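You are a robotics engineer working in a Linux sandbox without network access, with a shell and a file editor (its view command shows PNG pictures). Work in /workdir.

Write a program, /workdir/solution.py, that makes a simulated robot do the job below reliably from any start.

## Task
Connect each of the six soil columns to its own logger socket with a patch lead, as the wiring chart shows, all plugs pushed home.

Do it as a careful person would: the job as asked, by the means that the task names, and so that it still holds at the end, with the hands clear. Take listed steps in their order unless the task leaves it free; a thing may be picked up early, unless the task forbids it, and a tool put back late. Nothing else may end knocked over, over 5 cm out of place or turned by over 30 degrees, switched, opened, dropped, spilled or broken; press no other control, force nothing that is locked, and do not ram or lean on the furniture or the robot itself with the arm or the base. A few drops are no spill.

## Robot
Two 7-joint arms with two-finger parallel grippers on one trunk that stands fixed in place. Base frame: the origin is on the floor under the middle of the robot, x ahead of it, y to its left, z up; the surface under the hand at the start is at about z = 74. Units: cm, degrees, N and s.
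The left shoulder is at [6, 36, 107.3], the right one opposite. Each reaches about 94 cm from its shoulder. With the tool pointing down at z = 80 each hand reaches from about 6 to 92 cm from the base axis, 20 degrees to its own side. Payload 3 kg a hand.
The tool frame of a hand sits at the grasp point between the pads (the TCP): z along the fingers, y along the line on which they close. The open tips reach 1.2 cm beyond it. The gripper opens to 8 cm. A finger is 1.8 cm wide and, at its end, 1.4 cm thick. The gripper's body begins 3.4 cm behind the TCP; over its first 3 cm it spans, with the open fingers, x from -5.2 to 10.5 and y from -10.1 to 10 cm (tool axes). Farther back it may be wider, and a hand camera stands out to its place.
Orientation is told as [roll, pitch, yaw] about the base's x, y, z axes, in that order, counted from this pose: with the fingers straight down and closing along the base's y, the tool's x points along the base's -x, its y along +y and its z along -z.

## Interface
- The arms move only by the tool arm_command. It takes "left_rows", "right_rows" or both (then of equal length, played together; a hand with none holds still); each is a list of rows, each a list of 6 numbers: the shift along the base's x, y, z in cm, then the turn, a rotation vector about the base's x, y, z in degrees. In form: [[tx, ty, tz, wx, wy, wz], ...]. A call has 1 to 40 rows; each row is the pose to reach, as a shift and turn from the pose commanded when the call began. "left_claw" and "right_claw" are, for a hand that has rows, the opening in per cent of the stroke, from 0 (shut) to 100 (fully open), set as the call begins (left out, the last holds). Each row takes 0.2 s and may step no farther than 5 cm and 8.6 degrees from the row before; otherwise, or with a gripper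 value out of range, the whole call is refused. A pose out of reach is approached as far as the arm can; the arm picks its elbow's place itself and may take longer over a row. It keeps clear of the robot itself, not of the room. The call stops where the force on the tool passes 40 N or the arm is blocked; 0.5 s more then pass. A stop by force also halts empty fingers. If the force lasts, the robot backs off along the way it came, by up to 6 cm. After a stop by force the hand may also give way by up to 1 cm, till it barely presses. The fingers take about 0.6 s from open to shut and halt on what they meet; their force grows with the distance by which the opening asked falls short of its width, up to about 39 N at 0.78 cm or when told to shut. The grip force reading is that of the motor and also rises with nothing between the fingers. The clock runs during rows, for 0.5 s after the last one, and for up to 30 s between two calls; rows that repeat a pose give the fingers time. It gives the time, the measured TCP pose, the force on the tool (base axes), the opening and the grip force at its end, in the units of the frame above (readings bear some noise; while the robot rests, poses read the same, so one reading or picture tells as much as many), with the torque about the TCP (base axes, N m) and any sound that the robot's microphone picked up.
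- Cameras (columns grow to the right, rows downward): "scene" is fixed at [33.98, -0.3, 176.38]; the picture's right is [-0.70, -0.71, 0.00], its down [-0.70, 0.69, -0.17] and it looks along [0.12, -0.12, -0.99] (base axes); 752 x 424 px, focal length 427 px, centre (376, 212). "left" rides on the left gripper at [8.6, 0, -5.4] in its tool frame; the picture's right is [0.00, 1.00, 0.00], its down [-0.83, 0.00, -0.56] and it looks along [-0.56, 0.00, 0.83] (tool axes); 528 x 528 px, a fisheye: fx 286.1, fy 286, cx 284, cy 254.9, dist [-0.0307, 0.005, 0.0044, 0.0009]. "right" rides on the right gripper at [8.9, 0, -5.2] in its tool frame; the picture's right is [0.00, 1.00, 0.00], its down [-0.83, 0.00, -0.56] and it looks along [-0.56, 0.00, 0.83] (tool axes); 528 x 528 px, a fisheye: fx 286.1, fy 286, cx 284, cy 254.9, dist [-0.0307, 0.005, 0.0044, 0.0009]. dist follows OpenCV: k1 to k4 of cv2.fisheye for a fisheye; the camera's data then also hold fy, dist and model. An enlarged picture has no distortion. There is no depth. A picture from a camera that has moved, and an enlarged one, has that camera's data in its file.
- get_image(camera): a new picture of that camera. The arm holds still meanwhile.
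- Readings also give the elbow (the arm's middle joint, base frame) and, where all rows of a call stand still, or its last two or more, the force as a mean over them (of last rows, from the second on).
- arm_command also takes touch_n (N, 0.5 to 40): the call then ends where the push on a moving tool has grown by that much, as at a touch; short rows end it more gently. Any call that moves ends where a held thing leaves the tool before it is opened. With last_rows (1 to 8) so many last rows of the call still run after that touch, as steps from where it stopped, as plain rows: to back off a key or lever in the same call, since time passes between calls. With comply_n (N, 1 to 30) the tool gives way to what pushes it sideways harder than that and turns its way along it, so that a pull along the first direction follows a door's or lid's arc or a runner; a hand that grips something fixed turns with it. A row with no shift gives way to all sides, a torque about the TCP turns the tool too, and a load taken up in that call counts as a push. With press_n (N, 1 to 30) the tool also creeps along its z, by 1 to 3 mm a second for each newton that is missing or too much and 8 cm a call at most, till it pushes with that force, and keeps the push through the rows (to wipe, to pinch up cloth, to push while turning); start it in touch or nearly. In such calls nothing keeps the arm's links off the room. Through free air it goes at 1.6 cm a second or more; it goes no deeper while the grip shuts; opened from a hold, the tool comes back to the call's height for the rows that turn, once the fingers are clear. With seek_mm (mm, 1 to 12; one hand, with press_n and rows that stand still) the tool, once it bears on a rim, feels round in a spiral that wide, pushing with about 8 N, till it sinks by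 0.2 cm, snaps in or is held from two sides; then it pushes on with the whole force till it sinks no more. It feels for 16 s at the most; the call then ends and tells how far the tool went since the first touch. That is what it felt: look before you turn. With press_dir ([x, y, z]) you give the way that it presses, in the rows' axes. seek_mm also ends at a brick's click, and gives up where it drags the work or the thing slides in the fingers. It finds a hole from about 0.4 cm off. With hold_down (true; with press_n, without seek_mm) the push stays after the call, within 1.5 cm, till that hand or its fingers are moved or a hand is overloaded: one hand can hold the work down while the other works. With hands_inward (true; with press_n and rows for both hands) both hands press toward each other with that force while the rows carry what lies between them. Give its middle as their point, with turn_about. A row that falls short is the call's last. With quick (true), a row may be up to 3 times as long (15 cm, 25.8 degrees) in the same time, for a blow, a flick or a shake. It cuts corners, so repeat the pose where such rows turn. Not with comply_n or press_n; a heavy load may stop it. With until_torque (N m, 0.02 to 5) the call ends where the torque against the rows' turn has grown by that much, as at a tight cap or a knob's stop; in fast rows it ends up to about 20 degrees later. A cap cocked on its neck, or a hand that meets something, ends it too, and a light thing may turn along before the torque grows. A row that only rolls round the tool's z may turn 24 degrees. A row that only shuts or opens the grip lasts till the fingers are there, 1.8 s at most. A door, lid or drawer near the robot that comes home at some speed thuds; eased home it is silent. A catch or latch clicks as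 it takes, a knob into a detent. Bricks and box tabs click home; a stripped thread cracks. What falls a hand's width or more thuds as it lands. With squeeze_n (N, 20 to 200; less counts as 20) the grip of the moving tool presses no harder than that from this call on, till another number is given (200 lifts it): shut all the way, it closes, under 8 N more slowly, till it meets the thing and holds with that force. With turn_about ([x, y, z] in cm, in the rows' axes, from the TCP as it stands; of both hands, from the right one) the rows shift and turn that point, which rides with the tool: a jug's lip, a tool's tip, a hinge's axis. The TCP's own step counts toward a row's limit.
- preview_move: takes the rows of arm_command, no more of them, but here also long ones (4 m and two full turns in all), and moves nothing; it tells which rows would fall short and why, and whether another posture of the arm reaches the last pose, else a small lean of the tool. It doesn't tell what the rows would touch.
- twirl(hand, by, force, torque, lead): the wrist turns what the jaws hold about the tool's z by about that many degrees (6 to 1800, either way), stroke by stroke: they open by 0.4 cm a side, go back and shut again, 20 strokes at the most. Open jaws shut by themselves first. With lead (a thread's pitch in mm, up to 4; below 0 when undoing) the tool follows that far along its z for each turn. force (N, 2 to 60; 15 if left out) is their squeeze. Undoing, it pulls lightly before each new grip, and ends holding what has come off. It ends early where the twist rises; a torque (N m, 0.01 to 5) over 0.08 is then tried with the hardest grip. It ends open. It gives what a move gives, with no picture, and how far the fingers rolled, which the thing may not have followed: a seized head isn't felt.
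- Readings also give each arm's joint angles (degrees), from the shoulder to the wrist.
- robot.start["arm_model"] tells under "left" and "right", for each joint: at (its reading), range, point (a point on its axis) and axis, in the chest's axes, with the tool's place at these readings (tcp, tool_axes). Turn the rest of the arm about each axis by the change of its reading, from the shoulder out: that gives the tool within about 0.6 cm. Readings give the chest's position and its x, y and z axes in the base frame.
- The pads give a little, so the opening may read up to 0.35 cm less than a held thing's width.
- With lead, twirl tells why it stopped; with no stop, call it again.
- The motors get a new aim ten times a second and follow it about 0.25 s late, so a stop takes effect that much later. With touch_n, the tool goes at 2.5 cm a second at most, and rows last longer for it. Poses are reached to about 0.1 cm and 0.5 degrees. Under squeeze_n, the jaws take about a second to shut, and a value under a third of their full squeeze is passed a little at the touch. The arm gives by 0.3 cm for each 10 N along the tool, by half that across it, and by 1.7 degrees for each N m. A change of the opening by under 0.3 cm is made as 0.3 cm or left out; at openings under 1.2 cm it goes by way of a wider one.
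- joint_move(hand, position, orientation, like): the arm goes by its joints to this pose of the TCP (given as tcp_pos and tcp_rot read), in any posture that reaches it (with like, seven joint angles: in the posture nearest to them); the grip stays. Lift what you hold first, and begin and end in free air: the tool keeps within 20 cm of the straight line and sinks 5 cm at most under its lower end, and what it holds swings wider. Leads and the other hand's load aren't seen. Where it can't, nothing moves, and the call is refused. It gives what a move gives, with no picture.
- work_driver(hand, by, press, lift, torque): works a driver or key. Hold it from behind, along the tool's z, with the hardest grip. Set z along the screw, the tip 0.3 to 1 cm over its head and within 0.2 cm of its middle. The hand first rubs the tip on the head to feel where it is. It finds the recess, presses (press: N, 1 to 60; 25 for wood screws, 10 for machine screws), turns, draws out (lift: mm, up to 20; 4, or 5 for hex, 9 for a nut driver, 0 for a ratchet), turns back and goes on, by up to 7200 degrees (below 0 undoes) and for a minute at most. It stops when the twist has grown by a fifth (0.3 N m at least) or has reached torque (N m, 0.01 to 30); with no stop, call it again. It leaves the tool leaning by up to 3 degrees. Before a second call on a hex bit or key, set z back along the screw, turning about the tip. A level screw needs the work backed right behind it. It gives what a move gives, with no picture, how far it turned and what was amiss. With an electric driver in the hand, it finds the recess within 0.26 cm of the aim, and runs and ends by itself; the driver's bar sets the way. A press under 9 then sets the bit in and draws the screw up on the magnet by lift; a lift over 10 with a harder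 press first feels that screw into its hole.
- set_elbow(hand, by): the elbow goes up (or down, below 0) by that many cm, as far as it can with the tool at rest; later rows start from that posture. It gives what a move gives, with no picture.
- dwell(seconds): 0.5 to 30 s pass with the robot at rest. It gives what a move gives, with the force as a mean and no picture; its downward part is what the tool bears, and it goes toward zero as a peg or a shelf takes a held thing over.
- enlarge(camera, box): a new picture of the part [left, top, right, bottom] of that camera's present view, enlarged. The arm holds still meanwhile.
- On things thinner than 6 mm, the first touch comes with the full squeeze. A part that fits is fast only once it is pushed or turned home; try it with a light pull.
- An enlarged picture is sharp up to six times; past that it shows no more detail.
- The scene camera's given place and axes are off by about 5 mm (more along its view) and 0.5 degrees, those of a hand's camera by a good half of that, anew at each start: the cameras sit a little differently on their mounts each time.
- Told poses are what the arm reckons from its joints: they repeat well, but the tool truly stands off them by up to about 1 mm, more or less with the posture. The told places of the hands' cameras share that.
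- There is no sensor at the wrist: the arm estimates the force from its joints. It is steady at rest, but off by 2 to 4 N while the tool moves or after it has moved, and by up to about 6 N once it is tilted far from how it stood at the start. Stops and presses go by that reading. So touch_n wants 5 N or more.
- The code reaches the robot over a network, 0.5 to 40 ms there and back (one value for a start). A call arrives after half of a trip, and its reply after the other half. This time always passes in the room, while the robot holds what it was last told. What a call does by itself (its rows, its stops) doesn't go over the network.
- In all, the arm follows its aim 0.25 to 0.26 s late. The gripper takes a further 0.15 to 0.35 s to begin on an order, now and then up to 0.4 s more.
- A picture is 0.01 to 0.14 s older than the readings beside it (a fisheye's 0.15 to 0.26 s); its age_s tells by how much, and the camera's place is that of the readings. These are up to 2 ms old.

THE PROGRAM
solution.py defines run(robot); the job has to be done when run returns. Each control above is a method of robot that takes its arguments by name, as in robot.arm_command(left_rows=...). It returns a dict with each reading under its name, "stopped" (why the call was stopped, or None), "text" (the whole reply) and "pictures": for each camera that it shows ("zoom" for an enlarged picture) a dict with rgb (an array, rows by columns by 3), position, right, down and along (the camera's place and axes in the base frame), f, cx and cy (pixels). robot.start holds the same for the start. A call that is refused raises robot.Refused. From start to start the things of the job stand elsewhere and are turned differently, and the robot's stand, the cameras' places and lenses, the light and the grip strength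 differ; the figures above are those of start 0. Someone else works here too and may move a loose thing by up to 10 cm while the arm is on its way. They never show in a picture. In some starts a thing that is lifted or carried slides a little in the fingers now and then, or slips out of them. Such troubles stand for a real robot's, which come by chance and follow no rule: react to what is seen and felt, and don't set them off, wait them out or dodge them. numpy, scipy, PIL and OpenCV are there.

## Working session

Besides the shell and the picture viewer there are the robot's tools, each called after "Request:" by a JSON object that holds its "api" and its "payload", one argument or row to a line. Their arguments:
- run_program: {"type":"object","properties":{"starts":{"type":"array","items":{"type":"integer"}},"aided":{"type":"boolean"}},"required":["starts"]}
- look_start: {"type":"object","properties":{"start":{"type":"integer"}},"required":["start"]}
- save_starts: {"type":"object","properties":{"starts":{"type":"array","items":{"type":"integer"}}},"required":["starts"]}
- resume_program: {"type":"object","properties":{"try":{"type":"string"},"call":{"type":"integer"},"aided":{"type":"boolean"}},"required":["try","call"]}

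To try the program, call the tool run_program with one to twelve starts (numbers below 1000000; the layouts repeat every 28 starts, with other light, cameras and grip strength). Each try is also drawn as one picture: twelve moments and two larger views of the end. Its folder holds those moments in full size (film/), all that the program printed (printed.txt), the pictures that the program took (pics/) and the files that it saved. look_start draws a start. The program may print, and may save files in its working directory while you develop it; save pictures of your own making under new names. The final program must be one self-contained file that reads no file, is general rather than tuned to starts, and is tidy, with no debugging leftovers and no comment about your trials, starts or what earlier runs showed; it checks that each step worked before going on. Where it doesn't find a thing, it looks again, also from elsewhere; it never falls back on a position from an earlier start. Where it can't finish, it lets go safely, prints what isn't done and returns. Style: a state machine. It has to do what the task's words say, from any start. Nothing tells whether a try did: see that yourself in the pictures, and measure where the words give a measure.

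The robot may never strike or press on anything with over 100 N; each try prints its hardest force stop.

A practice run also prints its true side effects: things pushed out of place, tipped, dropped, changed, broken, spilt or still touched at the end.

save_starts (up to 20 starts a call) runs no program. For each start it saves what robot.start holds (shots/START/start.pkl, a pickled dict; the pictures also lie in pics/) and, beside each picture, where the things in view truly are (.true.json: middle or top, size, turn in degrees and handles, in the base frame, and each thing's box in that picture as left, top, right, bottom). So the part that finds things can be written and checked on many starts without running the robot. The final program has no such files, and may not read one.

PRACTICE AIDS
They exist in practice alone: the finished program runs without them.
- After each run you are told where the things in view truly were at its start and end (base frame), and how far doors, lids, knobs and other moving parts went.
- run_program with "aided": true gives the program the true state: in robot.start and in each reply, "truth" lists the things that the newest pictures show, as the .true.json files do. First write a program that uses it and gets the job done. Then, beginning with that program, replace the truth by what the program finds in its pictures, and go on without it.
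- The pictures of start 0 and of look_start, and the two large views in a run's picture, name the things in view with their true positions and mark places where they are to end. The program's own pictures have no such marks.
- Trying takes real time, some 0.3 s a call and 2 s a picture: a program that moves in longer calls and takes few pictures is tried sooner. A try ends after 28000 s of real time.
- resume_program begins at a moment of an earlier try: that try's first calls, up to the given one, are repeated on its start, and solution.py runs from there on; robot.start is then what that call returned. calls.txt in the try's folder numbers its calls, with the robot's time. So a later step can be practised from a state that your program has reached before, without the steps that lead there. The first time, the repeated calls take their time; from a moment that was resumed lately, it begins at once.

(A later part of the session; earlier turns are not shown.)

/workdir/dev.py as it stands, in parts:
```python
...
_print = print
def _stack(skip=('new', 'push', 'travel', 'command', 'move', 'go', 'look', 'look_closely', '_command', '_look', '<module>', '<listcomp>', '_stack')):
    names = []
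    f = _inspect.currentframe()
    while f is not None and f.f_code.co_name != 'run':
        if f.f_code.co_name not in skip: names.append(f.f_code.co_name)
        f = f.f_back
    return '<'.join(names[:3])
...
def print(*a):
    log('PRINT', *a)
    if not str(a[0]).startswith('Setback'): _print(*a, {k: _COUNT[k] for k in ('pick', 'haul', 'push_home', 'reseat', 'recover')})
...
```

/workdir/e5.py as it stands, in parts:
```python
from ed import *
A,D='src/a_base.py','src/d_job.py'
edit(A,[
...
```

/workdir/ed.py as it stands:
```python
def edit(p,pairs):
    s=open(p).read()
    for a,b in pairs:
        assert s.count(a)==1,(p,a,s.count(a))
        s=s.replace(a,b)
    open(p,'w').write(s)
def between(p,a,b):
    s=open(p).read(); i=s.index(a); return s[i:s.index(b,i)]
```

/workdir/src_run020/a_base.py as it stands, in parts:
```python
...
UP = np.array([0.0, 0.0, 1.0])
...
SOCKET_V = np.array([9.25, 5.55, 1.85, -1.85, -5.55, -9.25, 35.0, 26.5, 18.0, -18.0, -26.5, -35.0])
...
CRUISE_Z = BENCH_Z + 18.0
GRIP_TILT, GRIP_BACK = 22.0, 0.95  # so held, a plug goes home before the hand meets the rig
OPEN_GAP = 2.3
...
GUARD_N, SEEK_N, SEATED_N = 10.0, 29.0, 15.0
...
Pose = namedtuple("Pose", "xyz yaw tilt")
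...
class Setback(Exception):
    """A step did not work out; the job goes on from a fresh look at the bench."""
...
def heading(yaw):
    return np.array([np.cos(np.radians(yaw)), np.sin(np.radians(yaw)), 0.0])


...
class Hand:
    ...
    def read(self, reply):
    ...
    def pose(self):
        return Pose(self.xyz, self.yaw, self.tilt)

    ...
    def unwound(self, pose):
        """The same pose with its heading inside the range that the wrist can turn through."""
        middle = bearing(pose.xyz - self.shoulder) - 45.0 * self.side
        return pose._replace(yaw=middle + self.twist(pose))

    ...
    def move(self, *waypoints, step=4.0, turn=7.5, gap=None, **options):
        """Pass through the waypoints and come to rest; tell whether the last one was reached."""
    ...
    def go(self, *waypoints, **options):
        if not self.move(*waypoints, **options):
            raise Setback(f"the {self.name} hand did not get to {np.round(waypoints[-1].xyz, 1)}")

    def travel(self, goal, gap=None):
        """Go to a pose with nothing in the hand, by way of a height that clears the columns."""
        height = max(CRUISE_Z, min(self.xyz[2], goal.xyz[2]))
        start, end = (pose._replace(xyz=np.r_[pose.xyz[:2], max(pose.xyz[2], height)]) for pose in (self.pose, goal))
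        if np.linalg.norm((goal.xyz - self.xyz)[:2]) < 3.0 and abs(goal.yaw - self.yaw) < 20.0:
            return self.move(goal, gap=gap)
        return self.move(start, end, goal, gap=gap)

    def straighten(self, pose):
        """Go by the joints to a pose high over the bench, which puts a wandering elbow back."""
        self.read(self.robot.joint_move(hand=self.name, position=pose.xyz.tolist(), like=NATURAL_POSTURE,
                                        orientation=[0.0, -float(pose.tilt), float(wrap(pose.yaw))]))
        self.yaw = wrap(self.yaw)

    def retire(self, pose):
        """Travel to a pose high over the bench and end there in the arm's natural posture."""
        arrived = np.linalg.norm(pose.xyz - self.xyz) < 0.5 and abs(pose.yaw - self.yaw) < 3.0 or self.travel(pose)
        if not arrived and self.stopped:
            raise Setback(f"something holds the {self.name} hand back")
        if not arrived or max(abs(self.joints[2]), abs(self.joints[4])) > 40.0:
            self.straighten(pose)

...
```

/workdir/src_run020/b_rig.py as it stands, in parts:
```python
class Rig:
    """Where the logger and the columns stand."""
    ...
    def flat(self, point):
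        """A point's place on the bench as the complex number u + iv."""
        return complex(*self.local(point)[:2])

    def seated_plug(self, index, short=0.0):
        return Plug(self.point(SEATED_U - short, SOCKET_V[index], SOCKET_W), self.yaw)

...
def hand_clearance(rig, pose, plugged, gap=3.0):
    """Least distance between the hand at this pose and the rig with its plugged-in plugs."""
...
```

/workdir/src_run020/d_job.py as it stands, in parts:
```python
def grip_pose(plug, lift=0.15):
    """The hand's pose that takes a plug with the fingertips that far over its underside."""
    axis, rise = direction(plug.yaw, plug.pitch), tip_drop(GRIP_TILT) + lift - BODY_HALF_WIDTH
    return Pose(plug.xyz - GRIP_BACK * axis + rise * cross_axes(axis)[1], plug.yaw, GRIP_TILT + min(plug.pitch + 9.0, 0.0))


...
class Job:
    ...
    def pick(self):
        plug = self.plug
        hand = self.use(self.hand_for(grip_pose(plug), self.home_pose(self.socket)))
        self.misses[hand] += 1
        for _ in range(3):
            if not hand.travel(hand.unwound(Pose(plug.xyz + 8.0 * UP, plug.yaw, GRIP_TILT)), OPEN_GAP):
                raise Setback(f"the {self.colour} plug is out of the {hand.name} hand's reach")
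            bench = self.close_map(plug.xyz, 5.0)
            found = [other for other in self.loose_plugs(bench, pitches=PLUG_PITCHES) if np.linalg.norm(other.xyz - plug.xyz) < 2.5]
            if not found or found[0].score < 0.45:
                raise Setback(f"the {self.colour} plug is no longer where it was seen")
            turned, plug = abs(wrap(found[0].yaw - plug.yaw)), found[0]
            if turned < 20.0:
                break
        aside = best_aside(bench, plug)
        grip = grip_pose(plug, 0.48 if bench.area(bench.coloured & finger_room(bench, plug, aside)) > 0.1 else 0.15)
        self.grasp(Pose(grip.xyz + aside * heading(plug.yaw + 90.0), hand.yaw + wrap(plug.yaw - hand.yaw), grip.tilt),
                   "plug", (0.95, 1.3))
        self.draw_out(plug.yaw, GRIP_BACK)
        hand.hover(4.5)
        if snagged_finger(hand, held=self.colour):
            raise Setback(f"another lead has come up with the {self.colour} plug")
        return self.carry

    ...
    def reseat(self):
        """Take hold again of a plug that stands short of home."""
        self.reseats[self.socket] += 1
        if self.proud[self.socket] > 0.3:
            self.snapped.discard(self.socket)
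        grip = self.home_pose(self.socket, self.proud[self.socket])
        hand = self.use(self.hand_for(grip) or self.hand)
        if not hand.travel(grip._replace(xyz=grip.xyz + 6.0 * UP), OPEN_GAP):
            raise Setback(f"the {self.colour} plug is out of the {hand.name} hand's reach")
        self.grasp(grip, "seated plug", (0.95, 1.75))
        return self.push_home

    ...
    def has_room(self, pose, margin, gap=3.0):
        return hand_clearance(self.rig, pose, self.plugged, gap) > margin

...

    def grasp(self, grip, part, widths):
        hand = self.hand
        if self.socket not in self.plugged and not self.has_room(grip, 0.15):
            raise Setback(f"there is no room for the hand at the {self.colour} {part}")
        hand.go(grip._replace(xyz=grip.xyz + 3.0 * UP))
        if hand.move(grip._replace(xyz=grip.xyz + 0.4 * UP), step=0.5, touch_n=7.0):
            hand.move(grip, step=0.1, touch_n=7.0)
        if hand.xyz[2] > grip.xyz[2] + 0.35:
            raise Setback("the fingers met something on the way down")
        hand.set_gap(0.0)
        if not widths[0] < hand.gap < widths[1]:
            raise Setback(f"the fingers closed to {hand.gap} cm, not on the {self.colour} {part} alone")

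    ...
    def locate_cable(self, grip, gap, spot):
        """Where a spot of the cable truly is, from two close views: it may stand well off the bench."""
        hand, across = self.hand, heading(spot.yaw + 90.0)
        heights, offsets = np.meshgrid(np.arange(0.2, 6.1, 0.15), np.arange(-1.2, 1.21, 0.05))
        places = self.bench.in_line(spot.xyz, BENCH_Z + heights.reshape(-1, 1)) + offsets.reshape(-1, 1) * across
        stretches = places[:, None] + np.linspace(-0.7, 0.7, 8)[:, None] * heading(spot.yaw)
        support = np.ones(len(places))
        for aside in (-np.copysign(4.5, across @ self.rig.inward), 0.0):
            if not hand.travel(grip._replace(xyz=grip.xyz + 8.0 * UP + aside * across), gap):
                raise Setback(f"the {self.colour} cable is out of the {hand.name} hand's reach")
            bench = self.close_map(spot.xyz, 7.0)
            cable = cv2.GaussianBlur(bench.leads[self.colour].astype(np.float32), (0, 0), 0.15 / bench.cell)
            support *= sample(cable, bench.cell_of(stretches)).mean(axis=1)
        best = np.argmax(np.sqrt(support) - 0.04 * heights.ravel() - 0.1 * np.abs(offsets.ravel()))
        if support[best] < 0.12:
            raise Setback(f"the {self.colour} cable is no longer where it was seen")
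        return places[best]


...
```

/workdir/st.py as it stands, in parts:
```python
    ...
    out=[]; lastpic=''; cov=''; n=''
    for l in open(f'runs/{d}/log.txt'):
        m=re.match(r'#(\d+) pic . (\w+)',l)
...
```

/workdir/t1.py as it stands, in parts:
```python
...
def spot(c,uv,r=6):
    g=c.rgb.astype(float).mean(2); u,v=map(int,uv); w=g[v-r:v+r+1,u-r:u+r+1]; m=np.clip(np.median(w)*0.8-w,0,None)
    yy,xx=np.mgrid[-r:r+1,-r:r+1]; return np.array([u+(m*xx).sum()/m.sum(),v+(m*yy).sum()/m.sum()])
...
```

```bash
cd /workdir && grep -h "SETBACK" runs/01[89]*/log.txt runs/020*/log.txt | sed -E 's/\[.*\]//; s/(red|orange|yellow|green|blue|purple)/C/; s/(left|right)/H/; s/[0-9.]+ cm/X/' | sort | uniq -c | sort -rn; grep -H -B1 "SETBACK.*did not get" runs/01[89]*/log.txt runs/020*/log.txt | grep "#" | sed -E 's/runs\///; s/\/log.txt//' | cut -c1-330
```

```text
     16 !! SETBACK there is no place to take the C cable
      9 !! SETBACK the fingers met something on the way down
      6 !! SETBACK the H hand did not get to 
      4 !! SETBACK the fingers closed to X, not on the C plug alone
      4 !! SETBACK the fingers closed to X, not on the C cable alone
      2 !! SETBACK the C plug has turned in the fingers
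      1 !! SETBACK the C plug does not sit in the fingers
      1 !! SETBACK the C cable is out of the H hand's reach
      1 !! SETBACK the C cable is no longer where it was seen
018_start68-#126 t327 l haul n9 {'touch_n': 10.0}  -> [55.12 10.4  89.35] y-69.2 t-0.1 F [ 1.4  4.4 -2.9] gap 0.26 stopped in row 7 (left hand): the force on the tool changed by as much   
018_start68-#307 t846 r carry n20 {'touch_n': 10.0}  -> [ 59.41 -37.12  84.87] y26.4 t22.2 F [ 2.4  6.7 -2.6] gap 1.1 stopped in row 14 (right hand): the force on the tool changed by as mu   
019_start81-#402 t1074 r carry n13 {'touch_n': 10.0}  -> [ 55.27 -23.73  85.11] y28.8 t22.4 F [4.3 5.8 1.2] gap 1.17 stopped in row 7 (right hand): the force on the tool changed by as muc   
019_start82-#220 t534 r haul n15 {'touch_n': 10.0}  -> [ 59.92 -36.93  82.81] y17.4 t0.2 F [ 6.8 -1.7 -1.3] gap 0.23 stopped in row 4 (right hand): the force on the tool changed by as muc   
020_start101-#285 t752 r insert n4 {'touch_n': 10.0}  -> [ 61.57 -51.88  79.48] y-0.2 t22.4 F [ 2.3 -0.6  1.1] gap 1.12  ['right hand out of reach, approached as far as the arm can: row 2 (row 2: joint 3 at its end (1 is at the shoulder); short by 0.9 cm and 0.0 degrees)', 'head pan, tilt: [-12.1, 48.1]']  
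020_start97-#279 t707 r carry n19 {'touch_n': 10.0}  -> [53.16 -3.27 83.62] y100.4 t21.7 F [ 8.   2.4 -5.2] gap 1.23 stopped in row 2 (right hand): the force on the tool changed by as muc   
```

```bash
cd /workdir && cat > e6.py <<'EOF'
from ed import *
A,D='src/a_base.py','src/d_job.py'
edit(A,[
(between(A,"    def travel(self, goal, gap=None):","    def straighten("),
'''    def travel(self, goal, gap=None):
        """Go to a pose with nothing in the hand, by way of a height that clears the columns; below that, feel the way."""
        height = max(CRUISE_Z, min(self.xyz[2], goal.xyz[2]))
        over = [pose._replace(xyz=np.r_[pose.xyz[:2], max(pose.xyz[2], height)]) for pose in (self.pose, goal)]
        if np.linalg.norm((goal.xyz - self.xyz)[:2]) < 3.0 and abs(goal.yaw - self.yaw) < 20.0:
            over = []
        if goal.xyz[2] >= CRUISE_Z:
            return self.move(*over, goal, gap=gap)
        return (not over or self.move(*over, gap=gap)) and self.move(goal, gap=gap, touch_n=GUARD_N)

'''),
])
edit(D,[
("""            if not hand.travel(hand.unwound(Pose(plug.xyz + 8.0 * UP, plug.yaw, GRIP_TILT)), OPEN_GAP):
                raise Setback(f"the {self.colour} plug is out of the {hand.name} hand's reach")
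""","""            self.approach(hand.unwound(Pose(plug.xyz + 8.0 * UP - GRIP_BACK * heading(plug.yaw), plug.yaw, GRIP_TILT)), OPEN_GAP, "plug")
"""),
("""        if not hand.travel(grip._replace(xyz=grip.xyz + 6.0 * UP), OPEN_GAP):
            raise Setback(f"the {self.colour} plug is out of the {hand.name} hand's reach")
""","""        hand.retire(self.rig.pose(-12.0, SOCKET_V[self.socket], 22.0))
        self.approach(grip._replace(xyz=grip.xyz + 6.0 * UP), OPEN_GAP, "seated plug")
"""),
("""    def grasp(self, grip, part, widths):
""","""    def approach(self, pose, gap, part):
        if not (self.has_room(pose, 0.15) and self.hand.travel(pose, gap)):
            raise Setback(f"the {self.hand.name} hand cannot get to the {self.colour} {part}")

    def grasp(self, grip, part, widths):
"""),
("""        hand.go(grip._replace(xyz=grip.xyz + 3.0 * UP))
""","""        hand.go(grip._replace(xyz=grip.xyz + 3.0 * UP), touch_n=GUARD_N)
"""),
("""        hand, across = self.hand, heading(spot.yaw + 90.0)
""","""        across, above = heading(spot.yaw + 90.0), grip._replace(xyz=grip.xyz + 8.0 * UP)
        beside = max((above._replace(xyz=above.xyz + aside * across) for aside in (-4.5, 4.5)),
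                     key=lambda pose: (self.has_room(pose, 1.5), -self.rig.flat(pose.xyz).real))
        if not self.has_room(beside, 0.5):
            beside = beside._replace(xyz=beside.xyz + 6.0 * UP)
"""),
("""        for aside in (-np.copysign(4.5, across @ self.rig.inward), 0.0):
            if not hand.travel(grip._replace(xyz=grip.xyz + 8.0 * UP + aside * across), gap):
                raise Setback(f"the {self.colour} cable is out of the {hand.name} hand's reach")
""","""        for pose in (beside, above):
            self.approach(pose, gap, "cable")
"""),
])
edit('dev.py',[("def _stack(skip=('new', ","def _stack(skip=('new', 'approach', ")])
EOF
python3 e6.py && python3 build.py dev.py && cat > t40.py <<'EOF'
import numpy as np
exec(open('src/a_base.py').read()+open('src/b_rig.py').read()+open('src/c_map.py').read()+open('src/d_job.py').read())
rig=Rig([76.9,-12,74],0.0)
print('98:34',hand_clearance(rig,Pose(np.array([75.23,-47.36,85.65]),1.8,10.5),[]), hand_clearance(rig,Pose(np.array([75.23,-47.36,83.3]),1.8,10.5),[]),hand_clearance(rig,Pose(np.array([75.23,-47.36,89.3]),1.8,10.5),[]))
for i in range(12):
    for short in (0,0.1,0.8):
        g=grip_pose(rig.seated_plug(i,short))
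        print(i,[round(hand_clearance(rig,g._replace(xyz=g.xyz+h*UP),range(12)),2) for h in (6,)],end=' ')
    print()
EOF
python3 t40.py
```

```text
1536 lines
98:34 0.5714345619751668 -0.2034225571634769 2.7491792741862078
0 [1.84] 0 [1.88] 0 [2.25] 
1 [1.84] 1 [1.88] 1 [2.25] 
2 [1.84] 2 [1.88] 2 [2.25] 
3 [1.84] 3 [1.88] 3 [2.25] 
4 [1.84] 4 [1.88] 4 [2.25] 
5 [1.84] 5 [1.88] 5 [2.25] 
6 [1.2] 6 [1.3] 6 [2.0] 
7 [1.2] 7 [1.3] 7 [2.0] 
8 [1.2] 8 [1.3] 8 [2.0] 
9 [1.2] 9 [1.3] 9 [2.0] 
10 [1.2] 10 [1.3] 10 [2.0] 
11 [1.2] 11 [1.3] 11 [2.0] 
```

Request:
{"api": "run_program", "payload": {
  "starts": [102,103,104,105,106,107,108,109,110,111,112,114]
}}

```text
start 102: the program ran to its end; ended at 1106 s after 419 calls; force stops 0; side effects: none; picture: runs/021_start102/film.png
truly, at the start (base frame, cm): red patch lead middle [46.0, 21.4, 74.3]; red jack plug middle [44.2, 6.7, 74.6], turned 82.0 degrees; red jack plug middle [48.2, 6.8, 74.6], turned 75.0 degrees; yellow patch lead middle [57.3, -25.8, 75.1]; yellow jack plug middle [54.9, -11.1, 74.8], turned 0.0 degrees; yellow jack plug middle [58.3, -11.4, 74.6], turned 0.0 degrees; green patch lead middle [51.5, 28.4, 74.3]; green jack plug middle [50.6, 13.6, 74.6], turned 101.0 degrees; green jack plug middle [54.6, 13.9, 74.6], turned 137.0 degrees; blue patch lead middle [52.5, -14.7, 74.3]; blue jack plug middle [49.1, 0.0, 74.6], turned 23.0 degrees; blue jack plug middle [53.3, -0.4, 74.6], turned 13.0 degrees; purple patch lead middle [69.0, 33.2, 74.3]; purple jack plug middle [65.5, 19.3, 74.6], turned 90.0 degrees; purple jack plug middle [69.3, 18.2, 74.6], turned 73.0 degrees; orange patch lead middle [61.1, -27.2, 74.3]
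truly, at the end (base frame, cm): red patch lead middle [57.0, 20.8, 76.0]; red jack plug middle [70.9, 12.2, 78.5], turned 33.0 degrees; red jack plug middle [70.9, 29.5, 78.5], turned 102.0 degrees; yellow patch lead middle [57.9, -4.2, 75.8]; yellow jack plug middle [70.9, 8.5, 78.5], turned -77.0 degrees; yellow jack plug middle [70.9, -15.0, 78.5], turned -35.0 degrees; green patch lead middle [57.8, 9.5, 75.9]; green jack plug middle [70.9, -2.6, 78.5], turned -106.0 degrees; green jack plug middle [70.9, 21.0, 78.5], turned -119.0 degrees; blue patch lead middle [57.0, -15.6, 76.1]; blue jack plug middle [70.9, -6.3, 78.5], turned -154.0 degrees; blue jack plug middle [70.9, -23.5, 78.5], turned 45.0 degrees; purple patch lead middle [59.3, 20.9, 76.3]; purple jack plug middle [70.9, 4.8, 78.5], turned -102.0 degrees; purple jack plug middle [70.9, 38.0, 78.5], turned -135.0 degrees; orange patch lead middle [59.3, -15.4, 76.1]
All six columns are connected. {'pick': 12, 'haul': 4, 'push_home': 12, 'reseat': 0, 'recover': 0}

start 103: the program ran to its end; ended at 1050 s after 410 calls; force stops 0; side effects: none; picture: runs/021_start103/film.png
truly, at the start (base frame, cm): red patch lead middle [46.3, 16.3, 74.3]; red jack plug middle [43.0, 1.9, 74.6], turned 76.0 degrees; red jack plug middle [47.0, 1.6, 74.6], turned 69.0 degrees; yellow patch lead middle [54.3, -39.7, 74.3]; yellow jack plug middle [50.8, -25.3, 74.6], turned 106.0 degrees; yellow jack plug middle [54.8, -24.9, 74.6], turned 91.0 degrees; green patch lead middle [55.8, 13.9, 74.3]; green jack plug middle [53.5, -0.8, 74.6], turned 167.0 degrees; green jack plug middle [57.5, -0.7, 74.6], turned 130.0 degrees; blue patch lead middle [53.2, -22.6, 74.4]; blue jack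 plug middle [53.3, -7.9, 74.6], turned 71.0 degrees; blue jack plug middle [57.3, -8.5, 74.6], turned 91.0 degrees; purple patch lead middle [61.3, 20.3, 74.3]; purple jack plug middle [64.7, 6.7, 74.6], turned -50.0 degrees; purple jack plug middle [68.8, 6.9, 74.6], turned 107.0 degrees; orange patch lead middle [67.8, -19.4, 74.3]
truly, at the end (base frame, cm): red patch lead middle [57.0, 11.0, 76.1]; red jack plug middle [70.9, 2.2, 78.5], turned -39.0 degrees; red jack plug middle [70.9, 19.5, 78.5], turned 122.0 degrees; yellow patch lead middle [57.0, -25.1, 76.1]; yellow jack plug middle [70.9, -16.3, 78.5], turned -122.0 degrees; yellow jack plug middle [70.9, -33.5, 78.5], turned -23.0 degrees; green patch lead middle [60.0, 3.1, 76.0]; green jack plug middle [70.9, -12.5, 78.5], turned -94.0 degrees; green jack plug middle [70.9, 11.0, 78.5], turned -134.0 degrees; blue patch lead middle [63.3, -25.7, 75.9]; blue jack plug middle [70.9, -8.9, 78.5], turned -61.0 degrees; blue jack plug middle [70.9, -42.0, 78.5], turned 118.0 degrees; purple patch lead middle [61.3, 10.9, 76.3]; purple jack plug middle [70.9, 28.0, 78.5], turned -99.0 degrees; purple jack plug middle [70.9, -5.2, 78.5], turned -74.0 degrees; orange patch lead middle [59.6, -13.1, 76.0]
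All six columns are connected. {'pick': 13, 'haul': 3, 'push_home': 12, 'reseat': 0, 'recover': 1}

start 104: the program ran to its end; ended at 1073 s after 425 calls; force stops 0; side effects: none; picture: runs/021_start104/film.png
truly, at the start (base frame, cm): red patch lead middle [44.6, 16.4, 75.4]; red jack plug middle [43.1, 1.5, 74.6], turned 177.0 degrees; red jack plug middle [47.4, 2.5, 74.6], turned -174.0 degrees; yellow patch lead middle [40.1, -20.6, 73.6]; yellow jack plug middle [45.0, -6.7, 74.6], turned -63.0 degrees; yellow jack plug middle [48.5, -8.5, 74.6], turned -40.0 degrees; green patch lead middle [52.5, 15.0, 74.3]; green jack plug middle [52.7, 0.4, 74.6], turned -65.0 degrees; green jack plug middle [56.5, 0.8, 74.6], turned 116.0 degrees; blue patch lead middle [60.6, -26.0, 74.4]; blue jack plug middle [53.8, -12.9, 74.6], turned 47.0 degrees; blue jack plug middle [57.4, -11.7, 74.6], turned -28.0 degrees; purple patch lead middle [64.8, 28.4, 74.3]; purple jack plug middle [66.4, 13.7, 74.6], turned 135.0 degrees; purple jack plug middle [70.2, 14.7, 74.6], turned 79.0 degrees; orange patch lead middle [65.5, -30.2, 74.3]
truly, at the end (base frame, cm): red patch lead middle [57.0, 16.1, 76.4]; red jack plug middle [70.9, 7.2, 78.5], turned -14.0 degrees; red jack plug middle [70.9, 24.5, 78.5], turned -90.0 degrees; yellow patch lead middle [58.0, -19.9, 76.2]; yellow jack plug middle [70.9, -28.5, 78.5], turned -2.0 degrees; yellow jack plug middle [70.9, -11.3, 78.5], turned -157.0 degrees; green patch lead middle [57.8, 4.2, 75.6]; green jack plug middle [70.9, -7.6, 78.5], turned -105.0 degrees; green jack plug middle [70.9, 16.0, 78.5], turned -131.0 degrees; blue patch lead middle [57.7, -9.0, 76.0]; blue jack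 plug middle [70.9, 3.5, 78.5], turned -78.0 degrees; blue jack plug middle [70.9, -20.0, 78.5], turned 3.0 degrees; purple patch lead middle [61.1, 16.6, 76.9]; purple jack plug middle [70.9, 33.0, 78.5], turned 126.0 degrees; purple jack plug middle [70.9, -0.2, 78.5], turned -93.0 degrees; orange patch lead middle [59.4, -20.4, 76.1]
All six columns are connected. {'pick': 13, 'haul': 4, 'push_home': 12, 'reseat': 0, 'recover': 1}

start 105: the program ran to its end; ended at 1158 s after 416 calls; force stops 0; side effects: none; picture: runs/021_start105/film.png
truly, at the start (base frame, cm): red patch lead middle [52.1, 30.9, 74.3]; red jack plug middle [48.7, 16.6, 74.6], turned 75.0 degrees; red jack plug middle [52.6, 16.2, 74.6], turned 68.0 degrees; yellow patch lead middle [50.9, -9.7, 74.3]; yellow jack plug middle [49.1, 5.0, 74.6], turned 114.0 degrees; yellow jack plug middle [53.1, 4.9, 74.6], turned 58.0 degrees; green patch lead middle [62.4, 34.1, 74.3]; green jack plug middle [58.8, 19.8, 74.6], turned 91.0 degrees; green jack plug middle [62.8, 19.3, 74.6], turned 126.0 degrees; blue patch lead middle [66.2, -26.8, 74.3]; blue jack plug middle [58.5, -14.2, 74.6], turned 118.0 degrees; blue jack plug middle [62.2, -12.6, 74.6], turned -119.0 degrees; purple patch lead middle [74.7, 28.1, 74.3]; purple jack plug middle [70.9, 15.0, 74.6], turned -45.0 degrees; purple jack plug middle [74.4, 13.1, 74.6], turned 86.0 degrees; orange patch lead middle [63.6, -18.3, 74.6]
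truly, at the end (base frame, cm): red patch lead middle [62.0, 21.2, 76.3]; red jack plug middle [75.9, 12.2, 78.5], turned -110.0 degrees; red jack plug middle [75.9, 29.5, 78.5], turned -154.0 degrees; yellow patch lead middle [62.0, -15.0, 76.1]; yellow jack plug middle [75.9, -6.2, 78.5], turned -158.0 degrees; yellow jack plug middle [75.9, -23.5, 78.5], turned 69.0 degrees; green patch lead middle [64.4, 21.8, 76.6]; green jack plug middle [75.9, 4.9, 78.5], turned -90.0 degrees; green jack plug middle [75.8, 38.0, 78.5], turned 158.0 degrees; blue patch lead middle [66.7, -15.6, 76.5]; blue jack plug middle [75.9, -32.0, 78.5], turned 70.0 degrees; blue jack plug middle [75.9, 1.1, 78.5], turned -81.0 degrees; purple patch lead middle [62.9, 8.1, 76.1]; purple jack plug middle [75.9, -2.5, 78.5], turned -85.0 degrees; purple jack plug middle [75.9, 21.0, 78.5], turned -131.0 degrees; orange patch lead middle [62.7, -2.8, 75.8]
All six columns are connected. {'pick': 12, 'haul': 4, 'push_home': 12, 'reseat': 0, 'recover': 0}

start 106: the program ran to its end; ended at 1057 s after 416 calls; force stops 0; side effects: none; picture: runs/021_start106/film.png
truly, at the start (base frame, cm): red patch lead middle [47.2, 11.8, 74.3]; red jack plug middle [45.6, -2.8, 74.6], turned 83.0 degrees; red jack plug middle [49.6, -2.7, 74.6], turned 76.0 degrees; yellow patch lead middle [41.6, -37.2, 74.1]; yellow jack plug middle [44.1, -22.7, 74.6], turned -104.0 degrees; yellow jack plug middle [47.9, -23.9, 74.6], turned -15.0 degrees; green patch lead middle [61.0, 22.2, 74.3]; green jack plug middle [55.3, 8.5, 74.6], turned 86.0 degrees; green jack plug middle [59.1, 7.6, 74.6], turned -105.0 degrees; blue patch lead middle [55.4, -34.1, 74.4]; blue jack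 plug middle [51.9, -19.9, 74.6], turned -91.0 degrees; blue jack plug middle [56.2, -19.2, 74.6], turned -85.0 degrees; purple patch lead middle [61.7, 13.9, 74.4]; purple jack plug middle [63.0, -1.0, 74.6], turned 145.0 degrees; purple jack plug middle [66.6, 0.5, 74.6], turned 103.0 degrees; orange patch lead middle [55.6, -23.0, 74.3]
truly, at the end (base frame, cm): red patch lead middle [57.0, 10.9, 76.0]; red jack plug middle [70.9, 2.2, 78.5], turned -43.0 degrees; red jack plug middle [70.9, 19.5, 78.5], turned -133.0 degrees; yellow patch lead middle [35.7, -31.2, 68.0]; yellow jack plug middle [44.2, -22.7, 74.6], turned 46.0 degrees; yellow jack plug middle [45.1, -24.1, 74.6], turned -139.0 degrees; green patch lead middle [59.3, 11.5, 76.1]; green jack plug middle [70.9, -5.2, 78.5], turned -97.0 degrees; green jack plug middle [70.9, 28.0, 78.5], turned -177.0 degrees; blue patch lead middle [57.7, -13.5, 75.9]; blue jack plug middle [70.9, -1.5, 78.5], turned -63.0 degrees; blue jack plug middle [70.9, -25.0, 78.5], turned 69.0 degrees; purple patch lead middle [58.0, 0.3, 76.0]; purple jack plug middle [70.9, -12.6, 78.5], turned -162.0 degrees; purple jack plug middle [70.9, 11.0, 78.5], turned 179.0 degrees; orange patch lead middle [59.5, -25.5, 76.0]
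Not connected: columns [5], counted from the left. {'pick': 10, 'haul': 15, 'push_home': 11, 'reseat': 1, 'recover': 12}

start 107: the program ran to its end; ended at 1344 s after 508 calls; force stops 0; side effects: none; picture: runs/021_start107/film.png
truly, at the start (base frame, cm): red patch lead middle [60.8, 9.1, 74.4]; red jack plug middle [50.5, -1.5, 74.6], turned 22.0 degrees; red jack plug middle [53.7, -3.8, 74.6], turned 37.0 degrees; yellow patch lead middle [51.2, -39.2, 74.3]; yellow jack plug middle [51.4, -24.4, 74.6], turned 107.0 degrees; yellow jack plug middle [55.3, -25.0, 74.6], turned 51.0 degrees; green patch lead middle [58.1, 10.1, 74.4]; green jack plug middle [58.7, -4.6, 74.6], turned -78.0 degrees; green jack plug middle [62.6, -3.9, 74.6], turned 136.0 degrees; blue patch lead middle [59.5, -25.9, 74.3]; blue jack plug middle [56.1, -11.5, 74.6], turned 86.0 degrees; blue jack plug middle [60.1, -11.1, 74.6], turned 99.0 degrees; purple patch lead middle [76.2, 16.7, 77.3]; purple jack plug middle [69.4, 5.6, 74.6], turned -106.0 degrees; purple jack plug middle [72.7, 3.3, 74.6], turned -123.0 degrees; orange patch lead middle [71.9, -38.3, 74.3]
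truly, at the end (base frame, cm): red patch lead middle [66.7, 6.3, 76.3]; red jack plug middle [75.9, -10.2, 78.5], turned -147.0 degrees; red jack plug middle [75.9, 23.0, 78.5], turned 93.0 degrees; yellow patch lead middle [62.4, -30.1, 76.1]; yellow jack plug middle [75.9, -21.3, 78.5], turned -77.0 degrees; yellow jack plug middle [75.9, -38.5, 78.5], turned -75.0 degrees; green patch lead middle [62.0, 6.1, 76.4]; green jack plug middle [75.9, 14.5, 78.5], turned -33.0 degrees; green jack plug middle [75.9, -2.8, 78.5], turned 115.0 degrees; blue patch lead middle [62.8, -18.3, 75.7]; blue jack plug middle [75.9, -6.5, 78.5], turned -27.0 degrees; blue jack plug middle [75.9, -30.0, 78.5], turned 18.0 degrees; purple patch lead middle [66.3, -3.8, 76.6]; purple jack plug middle [75.9, 6.0, 78.5], turned -106.0 degrees; purple jack plug middle [75.9, -17.6, 78.5], turned 90.0 degrees; orange patch lead middle [64.4, -30.4, 76.1]
All six columns are connected. {'pick': 14, 'haul': 6, 'push_home': 12, 'reseat': 0, 'recover': 3}

start 108: the program ran to its end; ended at 1054 s after 408 calls; force stops 0; side effects: none; picture: runs/021_start108/film.png
truly, at the start (base frame, cm): red patch lead middle [49.2, 8.0, 74.3]; red jack plug middle [46.2, -6.5, 74.6], turned 77.0 degrees; red jack plug middle [50.2, -6.8, 74.6], turned 70.0 degrees; yellow patch lead middle [51.1, -43.1, 74.3]; yellow jack plug middle [46.5, -29.1, 74.6], turned 125.0 degrees; yellow jack plug middle [50.4, -28.3, 74.6], turned 71.0 degrees; green patch lead middle [57.0, 16.0, 74.4]; green jack plug middle [54.7, 1.6, 74.6], turned -171.0 degrees; green jack plug middle [58.7, 1.2, 74.6], turned -97.0 degrees; blue patch lead middle [54.7, -36.4, 74.3]; blue jack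 plug middle [51.5, -21.7, 74.6], turned 113.0 degrees; blue jack plug middle [55.5, -22.4, 74.6], turned 23.0 degrees; purple patch lead middle [61.6, 7.2, 74.3]; purple jack plug middle [64.2, -8.0, 74.6], turned 113.0 degrees; purple jack plug middle [67.5, -5.4, 74.6], turned -20.0 degrees; orange patch lead middle [65.2, -43.8, 74.3]
truly, at the end (base frame, cm): red patch lead middle [57.0, 6.3, 76.0]; red jack plug middle [70.9, -2.8, 78.5], turned 8.0 degrees; red jack plug middle [70.9, 14.5, 78.5], turned 106.0 degrees; yellow patch lead middle [57.0, -30.0, 76.1]; yellow jack plug middle [70.9, -21.2, 78.5], turned -162.0 degrees; yellow jack plug middle [70.9, -38.5, 78.5], turned 7.0 degrees; green patch lead middle [57.8, -5.5, 75.7]; green jack plug middle [70.9, -17.5, 78.5], turned 139.0 degrees; green jack plug middle [70.9, 6.0, 78.5], turned -111.0 degrees; blue patch lead middle [57.8, -19.3, 76.1]; blue jack plug middle [70.9, -6.5, 78.5], turned -95.0 degrees; blue jack plug middle [70.9, -30.0, 78.5], turned 67.0 degrees; purple patch lead middle [59.5, 7.2, 76.9]; purple jack plug middle [70.9, -10.1, 78.5], turned 115.0 degrees; purple jack plug middle [70.9, 23.0, 78.5], turned -103.0 degrees; orange patch lead middle [59.3, -30.4, 76.2]
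All six columns are connected. {'pick': 12, 'haul': 3, 'push_home': 12, 'reseat': 0, 'recover': 0}

start 109: the program ran to its end; ended at 1341 s after 545 calls; force stops 0; side effects: wj red lead a on the floor; wj red lead b on the floor; picture: runs/021_start109/film.png
truly, at the start (base frame, cm): red patch lead middle [49.7, 10.8, 74.5]; red jack plug middle [45.2, -2.4, 74.6], turned 50.0 degrees; red jack plug middle [48.8, -4.1, 74.6], turned 80.0 degrees; yellow patch lead middle [42.2, -35.3, 74.1]; yellow jack plug middle [46.9, -21.3, 74.6], turned -27.0 degrees; yellow jack plug middle [50.5, -23.1, 74.6], turned -23.0 degrees; green patch lead middle [50.1, 18.4, 74.3]; green jack plug middle [53.4, 4.0, 74.6], turned 112.0 degrees; green jack plug middle [57.1, 5.4, 74.6], turned 158.0 degrees; blue patch lead middle [56.5, -35.3, 74.3]; blue jack plug middle [54.5, -20.7, 74.6], turned 81.0 degrees; blue jack plug middle [58.5, -20.7, 74.6], turned 93.0 degrees; purple patch lead middle [60.8, 12.9, 74.3]; purple jack plug middle [66.5, -0.8, 74.6], turned 151.0 degrees; purple jack plug middle [69.9, 1.3, 74.6], turned 95.0 degrees; orange patch lead middle [63.2, -28.8, 74.3]
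truly, at the end (base frame, cm): red patch lead middle [43.6, 12.2, 0.4]; red jack plug middle [25.4, 19.2, 0.6], turned 149.0 degrees; yellow patch lead middle [58.1, -24.9, 76.1]; yellow jack plug middle [70.9, -33.5, 78.5], turned 68.0 degrees; yellow jack plug middle [70.9, -16.3, 78.5], turned 112.0 degrees; green patch lead middle [57.0, 11.2, 75.9]; green jack plug middle [70.9, 2.2, 78.5], turned 9.0 degrees; green jack plug middle [70.9, 19.5, 78.5], turned -109.0 degrees; blue patch lead middle [58.8, -16.1, 77.5]; blue jack plug middle [70.9, -1.5, 78.5], turned -142.0 degrees; blue jack plug middle [70.9, -25.0, 78.5], turned 55.0 degrees; purple patch lead middle [57.7, -0.6, 75.7]; purple jack plug middle [70.9, -12.6, 78.5], turned -125.0 degrees; purple jack plug middle [70.9, 11.0, 78.5], turned -107.0 degrees; orange patch lead middle [62.4, -25.4, 76.5]; orange jack plug middle [70.9, -42.0, 78.5], turned 87.0 degrees
Not connected: columns [1], counted from the left. {'pick': 11, 'haul': 16, 'push_home': 10, 'reseat': 0, 'recover': 12}

start 110: the program ran to its end; ended at 1152 s after 452 calls; force stops 5, the hardest at 45 N; side effects: none; picture: runs/021_start110/film.png
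truly, at the start (base frame, cm): red patch lead middle [49.0, 16.0, 74.4]; red jack plug middle [47.9, 1.2, 74.6], turned 161.0 degrees; red jack plug middle [51.8, 1.5, 74.6], turned -88.0 degrees; yellow patch lead middle [48.1, -40.2, 74.2]; yellow jack plug middle [51.6, -25.9, 74.6], turned -13.0 degrees; yellow jack plug middle [55.3, -27.4, 74.6], turned -15.0 degrees; green patch lead middle [54.0, 6.4, 74.3]; green jack plug middle [56.4, -8.2, 74.6], turned 107.0 degrees; green jack plug middle [60.3, -6.9, 74.6], turned 144.0 degrees; blue patch lead middle [58.6, -29.7, 74.3]; blue jack plug middle [53.7, -15.6, 74.6], turned 121.0 degrees; blue jack plug middle [57.7, -15.4, 74.6], turned 72.0 degrees; purple patch lead middle [71.5, 6.7, 74.3]; purple jack plug middle [70.8, -8.1, 74.6], turned 126.0 degrees; purple jack plug middle [74.8, -7.7, 74.6], turned 70.0 degrees; orange patch lead middle [70.0, -33.5, 74.3]
truly, at the end (base frame, cm): red patch lead middle [64.5, 6.4, 76.1]; red jack plug middle [75.9, -10.1, 78.5], turned 85.0 degrees; red jack plug middle [75.9, 23.0, 78.5], turned -140.0 degrees; yellow patch lead middle [62.0, -30.0, 76.2]; yellow jack plug middle [75.9, -21.2, 78.5], turned 153.0 degrees; yellow jack plug middle [75.9, -38.5, 78.5], turned 8.0 degrees; green patch lead middle [62.0, 6.1, 76.1]; green jack plug middle [75.9, -2.7, 78.5], turned -26.0 degrees; green jack plug middle [75.9, 14.5, 78.5], turned -124.0 degrees; blue patch lead middle [63.1, -19.0, 75.6]; blue jack plug middle [75.8, -6.5, 78.5], turned -45.0 degrees; blue jack plug middle [75.9, -30.0, 78.5], turned 35.0 degrees; purple patch lead middle [65.8, -5.2, 76.8]; purple jack plug middle [75.9, -17.5, 78.5], turned 22.0 degrees; purple jack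 plug middle [75.9, 6.0, 78.5], turned -133.0 degrees; orange patch lead middle [64.3, -30.5, 76.1]
All six columns are connected. {'pick': 14, 'haul': 4, 'push_home': 13, 'reseat': 1, 'recover': 2}

start 111: the program ran to its end; ended at 1141 s after 426 calls; force stops 0; side effects: none; picture: runs/021_start111/film.png
truly, at the start (base frame, cm): red patch lead middle [37.3, 8.9, 74.2]; red jack plug middle [39.0, -5.7, 74.6], turned -174.0 degrees; red jack plug middle [42.9, -4.7, 74.6], turned -174.0 degrees; yellow patch lead middle [38.2, -39.3, 74.2]; yellow jack plug middle [39.4, -24.2, 74.6], turned 12.0 degrees; yellow jack plug middle [43.2, -25.8, 74.6], turned 21.0 degrees; green patch lead middle [45.8, 1.8, 74.3]; green jack plug middle [45.0, -13.2, 74.6], turned 76.0 degrees; green jack plug middle [48.8, -12.0, 74.6], turned 146.0 degrees; blue patch lead middle [45.2, -41.9, 74.3]; blue jack plug middle [47.2, -27.3, 74.6], turned -82.0 degrees; blue jack plug middle [51.1, -28.4, 74.6], turned 78.0 degrees; purple patch lead middle [64.8, -1.0, 74.3]; purple jack plug middle [61.5, -14.4, 74.6], turned 13.0 degrees; purple jack plug middle [65.2, -16.0, 74.6], turned 103.0 degrees; orange patch lead middle [61.7, -40.0, 74.3]
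truly, at the end (base frame, cm): red patch lead middle [52.0, 1.1, 76.2]; red jack plug middle [65.9, -7.8, 78.5], turned -68.0 degrees; red jack plug middle [65.9, 9.5, 78.5], turned -106.0 degrees; yellow patch lead middle [52.0, -35.1, 76.2]; yellow jack plug middle [65.9, -26.3, 78.5], turned 116.0 degrees; yellow jack plug middle [65.9, -43.5, 78.5], turned 82.0 degrees; green patch lead middle [54.5, 2.1, 76.2]; green jack plug middle [65.9, -15.1, 78.5], turned -93.0 degrees; green jack plug middle [65.9, 18.0, 78.5], turned -106.0 degrees; blue patch lead middle [60.7, -30.9, 77.8]; blue jack plug middle [65.9, -11.5, 78.5], turned 79.0 degrees; blue jack plug middle [65.9, -35.0, 78.5], turned 58.0 degrees; purple patch lead middle [53.8, -7.2, 76.0]; purple jack plug middle [65.9, -22.5, 78.5], turned 169.0 degrees; purple jack plug middle [65.9, 1.0, 78.5], turned -107.0 degrees; orange patch lead middle [56.2, -34.7, 76.4]
All six columns are connected. {'pick': 13, 'haul': 3, 'push_home': 12, 'reseat': 0, 'recover': 1}

start 112: the program ran to its end; ended at 1066 s after 406 calls; force stops 0; side effects: none; picture: runs/021_start112/film.png
truly, at the start (base frame, cm): red patch lead middle [42.8, 5.7, 74.3]; red jack plug middle [38.5, -8.5, 74.6], turned 82.0 degrees; red jack plug middle [42.5, -9.1, 74.6], turned -121.0 degrees; yellow patch lead middle [34.9, -39.2, 73.4]; yellow jack plug middle [40.4, -25.5, 74.6], turned -68.0 degrees; yellow jack plug middle [43.9, -27.5, 74.6], turned -46.0 degrees; green patch lead middle [46.3, 5.1, 74.5]; green jack plug middle [48.9, -10.7, 74.6], turned 157.0 degrees; green jack plug middle [52.4, -6.5, 74.6], turned 2.0 degrees; blue patch lead middle [46.1, -35.1, 74.3]; blue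 jack plug middle [47.3, -20.1, 74.6], turned 107.0 degrees; blue jack plug middle [50.9, -21.9, 74.6], turned 18.0 degrees; purple patch lead middle [61.0, 8.2, 74.3]; purple jack plug middle [59.7, -6.5, 74.6], turned 124.0 degrees; purple jack plug middle [63.7, -6.3, 74.6], turned 68.0 degrees; orange patch lead middle [63.5, -40.0, 74.3]
truly, at the end (base frame, cm): red patch lead middle [52.1, 6.9, 76.1]; red jack plug middle [65.9, -2.8, 78.5], turned -50.0 degrees; red jack plug middle [65.9, 14.5, 78.5], turned -100.0 degrees; yellow patch lead middle [51.9, -30.0, 76.7]; yellow jack plug middle [65.9, -21.2, 78.5], turned 101.0 degrees; yellow jack plug middle [65.9, -38.5, 78.5], turned 60.0 degrees; green patch lead middle [52.8, -5.5, 75.6]; green jack plug middle [65.9, -17.5, 78.5], turned -126.0 degrees; green jack plug middle [65.9, 6.0, 78.5], turned -119.0 degrees; blue patch lead middle [52.8, -19.3, 76.1]; blue jack plug middle [65.9, -6.5, 78.5], turned 68.0 degrees; blue jack plug middle [65.9, -30.0, 78.5], turned 79.0 degrees; purple patch lead middle [55.9, 6.4, 76.7]; purple jack plug middle [65.9, 23.0, 78.5], turned 131.0 degrees; purple jack plug middle [65.9, -10.1, 78.5], turned -110.0 degrees; orange patch lead middle [57.7, -31.2, 77.4]
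All six columns are connected. {'pick': 12, 'haul': 3, 'push_home': 12, 'reseat': 0, 'recover': 0}

start 114: the program ran to its end; ended at 1198 s after 450 calls; force stops 1, the hardest at 40 N; side effects: none; picture: runs/021_start114/film.png
truly, at the start (base frame, cm): red patch lead middle [51.0, 27.0, 74.3]; red jack plug middle [49.6, 12.4, 74.6], turned 84.0 degrees; red jack plug middle [53.6, 12.5, 74.6], turned 77.0 degrees; yellow patch lead middle [46.4, -14.8, 74.1]; yellow jack plug middle [49.6, -0.4, 74.6], turned -107.0 degrees; yellow jack plug middle [53.4, -1.8, 74.6], turned -17.0 degrees; green patch lead middle [61.2, 30.1, 74.3]; green jack plug middle [60.0, 15.4, 74.6], turned 100.0 degrees; green jack plug middle [64.0, 15.6, 74.6], turned 136.0 degrees; blue patch lead middle [62.9, -13.5, 74.3]; blue jack plug middle [57.5, 0.3, 74.6], turned 94.0 degrees; blue jack plug middle [61.4, 1.2, 74.6], turned 106.0 degrees; purple patch lead middle [74.7, 20.8, 74.3]; purple jack plug middle [70.9, 7.5, 74.6], turned -23.0 degrees; purple jack plug middle [74.5, 5.7, 74.6], turned 81.0 degrees; orange patch lead middle [73.7, -20.2, 74.3]
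truly, at the end (base frame, cm): red patch lead middle [62.0, 21.0, 76.1]; red jack plug middle [75.9, 12.2, 78.5], turned -42.0 degrees; red jack plug middle [75.9, 29.5, 78.5], turned -112.0 degrees; yellow patch lead middle [63.0, -15.0, 76.4]; yellow jack plug middle [75.9, -23.5, 78.5], turned -20.0 degrees; yellow jack plug middle [75.9, -6.2, 78.5], turned -171.0 degrees; green patch lead middle [64.3, 21.3, 76.0]; green jack plug middle [75.9, 4.8, 78.5], turned -67.0 degrees; green jack plug middle [75.9, 38.0, 78.5], turned -102.0 degrees; blue patch lead middle [62.9, -3.1, 75.8]; blue jack plug middle [75.9, 8.5, 78.5], turned -52.0 degrees; blue jack plug middle [75.9, -15.0, 78.5], turned -18.0 degrees; purple patch lead middle [63.0, 7.9, 76.2]; purple jack plug middle [75.9, -2.5, 78.5], turned -95.0 degrees; purple jack plug middle [75.9, 21.0, 78.5], turned -107.0 degrees; orange patch lead middle [64.3, -14.9, 76.1]
All six columns are connected. {'pick': 12, 'haul': 5, 'push_home': 12, 'reseat': 0, 'recover': 0}
```

```bash
cd /workdir && cp -r src src_run021; python3 st.py 021_start106 021_start109 021_start110 021_start107; python3 st.py 021_start114 | grep FORCE; grep -h "heard: .*thud" runs/021*/log.txt | cut -c1-200
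```

```text
##### 021_start106

@36 pick bl9 (-16,-12,91°,.54) ff ok
@36 reseat bl9 [56,-19,94°] [51,-20,97°] ff ok
@85 pick bl1 (-20,-13,93°,.68) f ok
@111 pick or11 (-12,-3,63°,.73) fC ok
@134 pick or3 (-16,-6,64°,.73) f ok
@160 haul ye10 [45,-24,41°] [44,-23,43°] CC !!160 there is no place to take the yellow cable
@167 haul ye10 [45,-24,44°] [44,-23,-141°] CC !!167 there is no place to take the yellow cable
@172 haul ye10 [45,-24,41°] [44,-23,43°] CC !!172 there is no place to take the yellow cable
@177 haul ye10 [45,-24,42°] [44,-23,43°] CC r L5 h0.2 !!186 the fingers met something on the way down
@192 haul pu8 [63,-1,-63°] [67,1,-60°]  l L29 h0.7
@210 pick pu8 (-19,-1,-69°,.77) ff ok
@234 pick pu4 (-25,-2,-64°,.79) f ok
@259 haul gr6 [55,9,-106°] [57,9,-120°] fC l L26 h0.2
@277 pick gr6 (-16,18,-105°,.78) ff ok
@301 pick gr2 (-25,20,-90°,.82) f ok
@325 haul re7 [51,-1,-90°] [46,-3,-91°] ff l L26 h0.3
@342 pick re7 (-15,18,-104°,.70) ff ok
@365 pick re0 (-22,20,-90°,.87) f ok
@390 haul ye10 [44,-23,39°] [45,-24,42°] CC !!390 there is no place to take the yellow cable
@399 haul ye10  C !!399 there is no place to take the yellow cable
@402 haul ye10 [45,-24,44°] [44,-23,39°] CC !!402 there is no place to take the yellow cable
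@405 haul ye10 [45,-24,40°] [44,-23,38°] CC !!405 there is no place to take the yellow cable
@407 haul ye10 [45,-24,40°] [44,-23,41°] CC !!407 there is no place to take the yellow cable
@409 haul ye10 [45,-24,40°] [44,-23,38°] CC !!409 there is no place to take the yellow cable
@411 haul ye10 [45,-24,40°] [44,-23,41°] CC !!411 there is no place to take the yellow cable
@413 haul ye10 [45,-24,40°] [44,-23,38°] CC !!413 there is no place to take the yellow cable
##### 021_start109

@37 haul pu8 [70,1,-53°] [67,-1,-59°]  l L27 h0.2
@57 pick pu8 (-17,-5,-87°,.81) ff ok
@80 pick pu4 (-29,-4,-95°,.70) f ok
@104 haul re6 [49,-4,-115°] [45,-2,-116°] Cf l L30 h0.7
@129 haul re6   !!129 there is no place to take the red cable
@140 haul re6 [67,-15,-79°]  !!140 there is no place to take the red cable
@151 haul re6 [67,-15,-75°]  !!151 there is no place to take the red cable
@162 haul re6 [67,-15,-79°]  !!162 there is no place to take the red cable
@165 haul gr7 [57,6,-70°] [53,4,-70°] ff l L27 h0.3
@182 pick gr7 (-17,18,-106°,.84) ff ok
@205 pick gr0 (-25,20,-102°,.86) f ok
@230 pick bl9 (-13,-14,90°,.58) ff ok
@254 pick bl1 (-16,-10,57°,.71) f ok
@278 haul or11 [63,-14,83°] [67,-15,83°]  r L28 h0.3
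@295 pick or11 (-13,2,100°,.67) ff !!305 the right hand did not get to [ 64.6 -42.   83.5]
@313 pick or11 (-23,-0,101°,.77) f ok
@336 haul or3 [66,-28,50°]  r L5 h1.5
@354 pick or3 (-18,-22,102°,.79) f ok
@378 pick ye10 (-21,-9,33°,.77) ff ok
@401 pick ye5 (-18,-16,102°,.70) f ok
@433 haul re6   !!439 there is no place to take the red cable
@450 haul re6   !!456 there is no place to take the red cable
@467 haul re6   !!473 there is no place to take the red cable
@484 haul re6   !!490 there is no place to take the red cable
@501 haul re6   !!507 there is no place to take the red cable
@518 haul re6   !!524 there is no place to take the red cable
@536 haul re6   !!542 there is no place to take the red cable
##### 021_start110

@37 pick bl9 (-19,-4,90°,.73) ff ok
@60 pick bl1 (-22,-6,96°,.72) f ok
@84 haul or11 [67,-19,94°] [71,-19,93°]  r L27 h0.2
@101 pick or11 (-19,-23,117°,.80) ff ok
@124 pick or3 (-26,-25,98°,.79) f ok
@148 haul ye10 [55,-21,56°] [57,-26,73°] ff r L8
@148 pick ye10 (-20,-14,73°,.67) ff ok
@173 pick ye5 (-22,-9,58°,.51) f !!178 the fingers met something on the way down
@183 pick ye5 (-22,-9,70°,.51) f !!188 the fingers met something on the way down
@193 haul ye5 [55,-21,75°] f r L5 h0.5
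@211 pick ye5 (-23,-18,102°,.83) f ok
@235 haul pu8 [75,-7,-82°] [71,-8,-82°]  l L27 h0.2
@253 pick pu8 (-14,20,-130°,.82) ff ok
@276 pick pu4 (-24,24,-118°,.88) f ok
@306 pick re6 (-25,14,-92°,.86) ff FORCE326 ok
@336 pick re2 (-29,13,-92°,.79) f FORCE353 FORCE354 FORCE355 FORCE356 ok
@336 reseat re2 [48,1,-89°] f ok
@380 pick gr7 (-17,5,-72°,.86) ff ok
@404 pick gr0 (-21,5,-69°,.92) f ok
##### 021_start107

@37 pick bl9 (-17,1,97°,.68) ff ok
@60 pick bl1 (-20,-7,87°,.64) f ok
@84 haul or11 [70,-24,105°] [66,-25,103°]  r L27 h0.2
@101 pick or11 (-19,-21,98°,.80) ff ok
@124 pick or3 (-24,-24,113°,.83) f ok
@148 haul ye10 [56,-25,90°] [55,-20,66°] ff r L30 h0.2
@165 pick ye10 (-17,-3,78°,.80) ff ok
@191 pick ye5 (-24,-8,121°,.82) f ok
@214 haul pu8 [70,6,-120°] [73,4,-126°]  l L5 h0.7
@233 pick pu8 (-19,18,-126°,.80) f ok
@259 haul pu4 [75,5,-30°]  l L5 h0.3
@278 pick pu4 (-22,0,-82°,.84) f ok
@301 pick re6 (-23,9,-128°,.90) ff ok
@326 pick re2 (-26,11,-125°,.87) f ok
@357 haul gr7 [60,-3,-101°] [64,-3,-80°] Cf l L27 h3.2 !!368 the fingers closed to 0.0 cm, not on the green cable alone
@382 pick gr7 (-16,9,-95°,.74) f !!390 the fingers closed to 0.0 cm, not on the green plug alone
@396 pick gr7 (-17,8,-103°,.66) ff !!407 the left hand did not get to [69.4 14.5 83.5]
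@416 haul gr7 [63,-6,-90°] [68,-4,-52°] f l L28 h0.2
@434 pick gr7 (-19,16,-111°,.92) ff ok
@459 pick gr0 (-20,19,-68°,.90) f ok
@217 pick ye5 (-25,-7,107°,.77) f FORCE233 ok
#120 t356 l retire<overview<survey n12   -> [ 58.04  -9.06 100.07] y0.1 t-15.1 F [0.9 3.4 0.9] gap 7.98  ['heard: thud, thud']  
```

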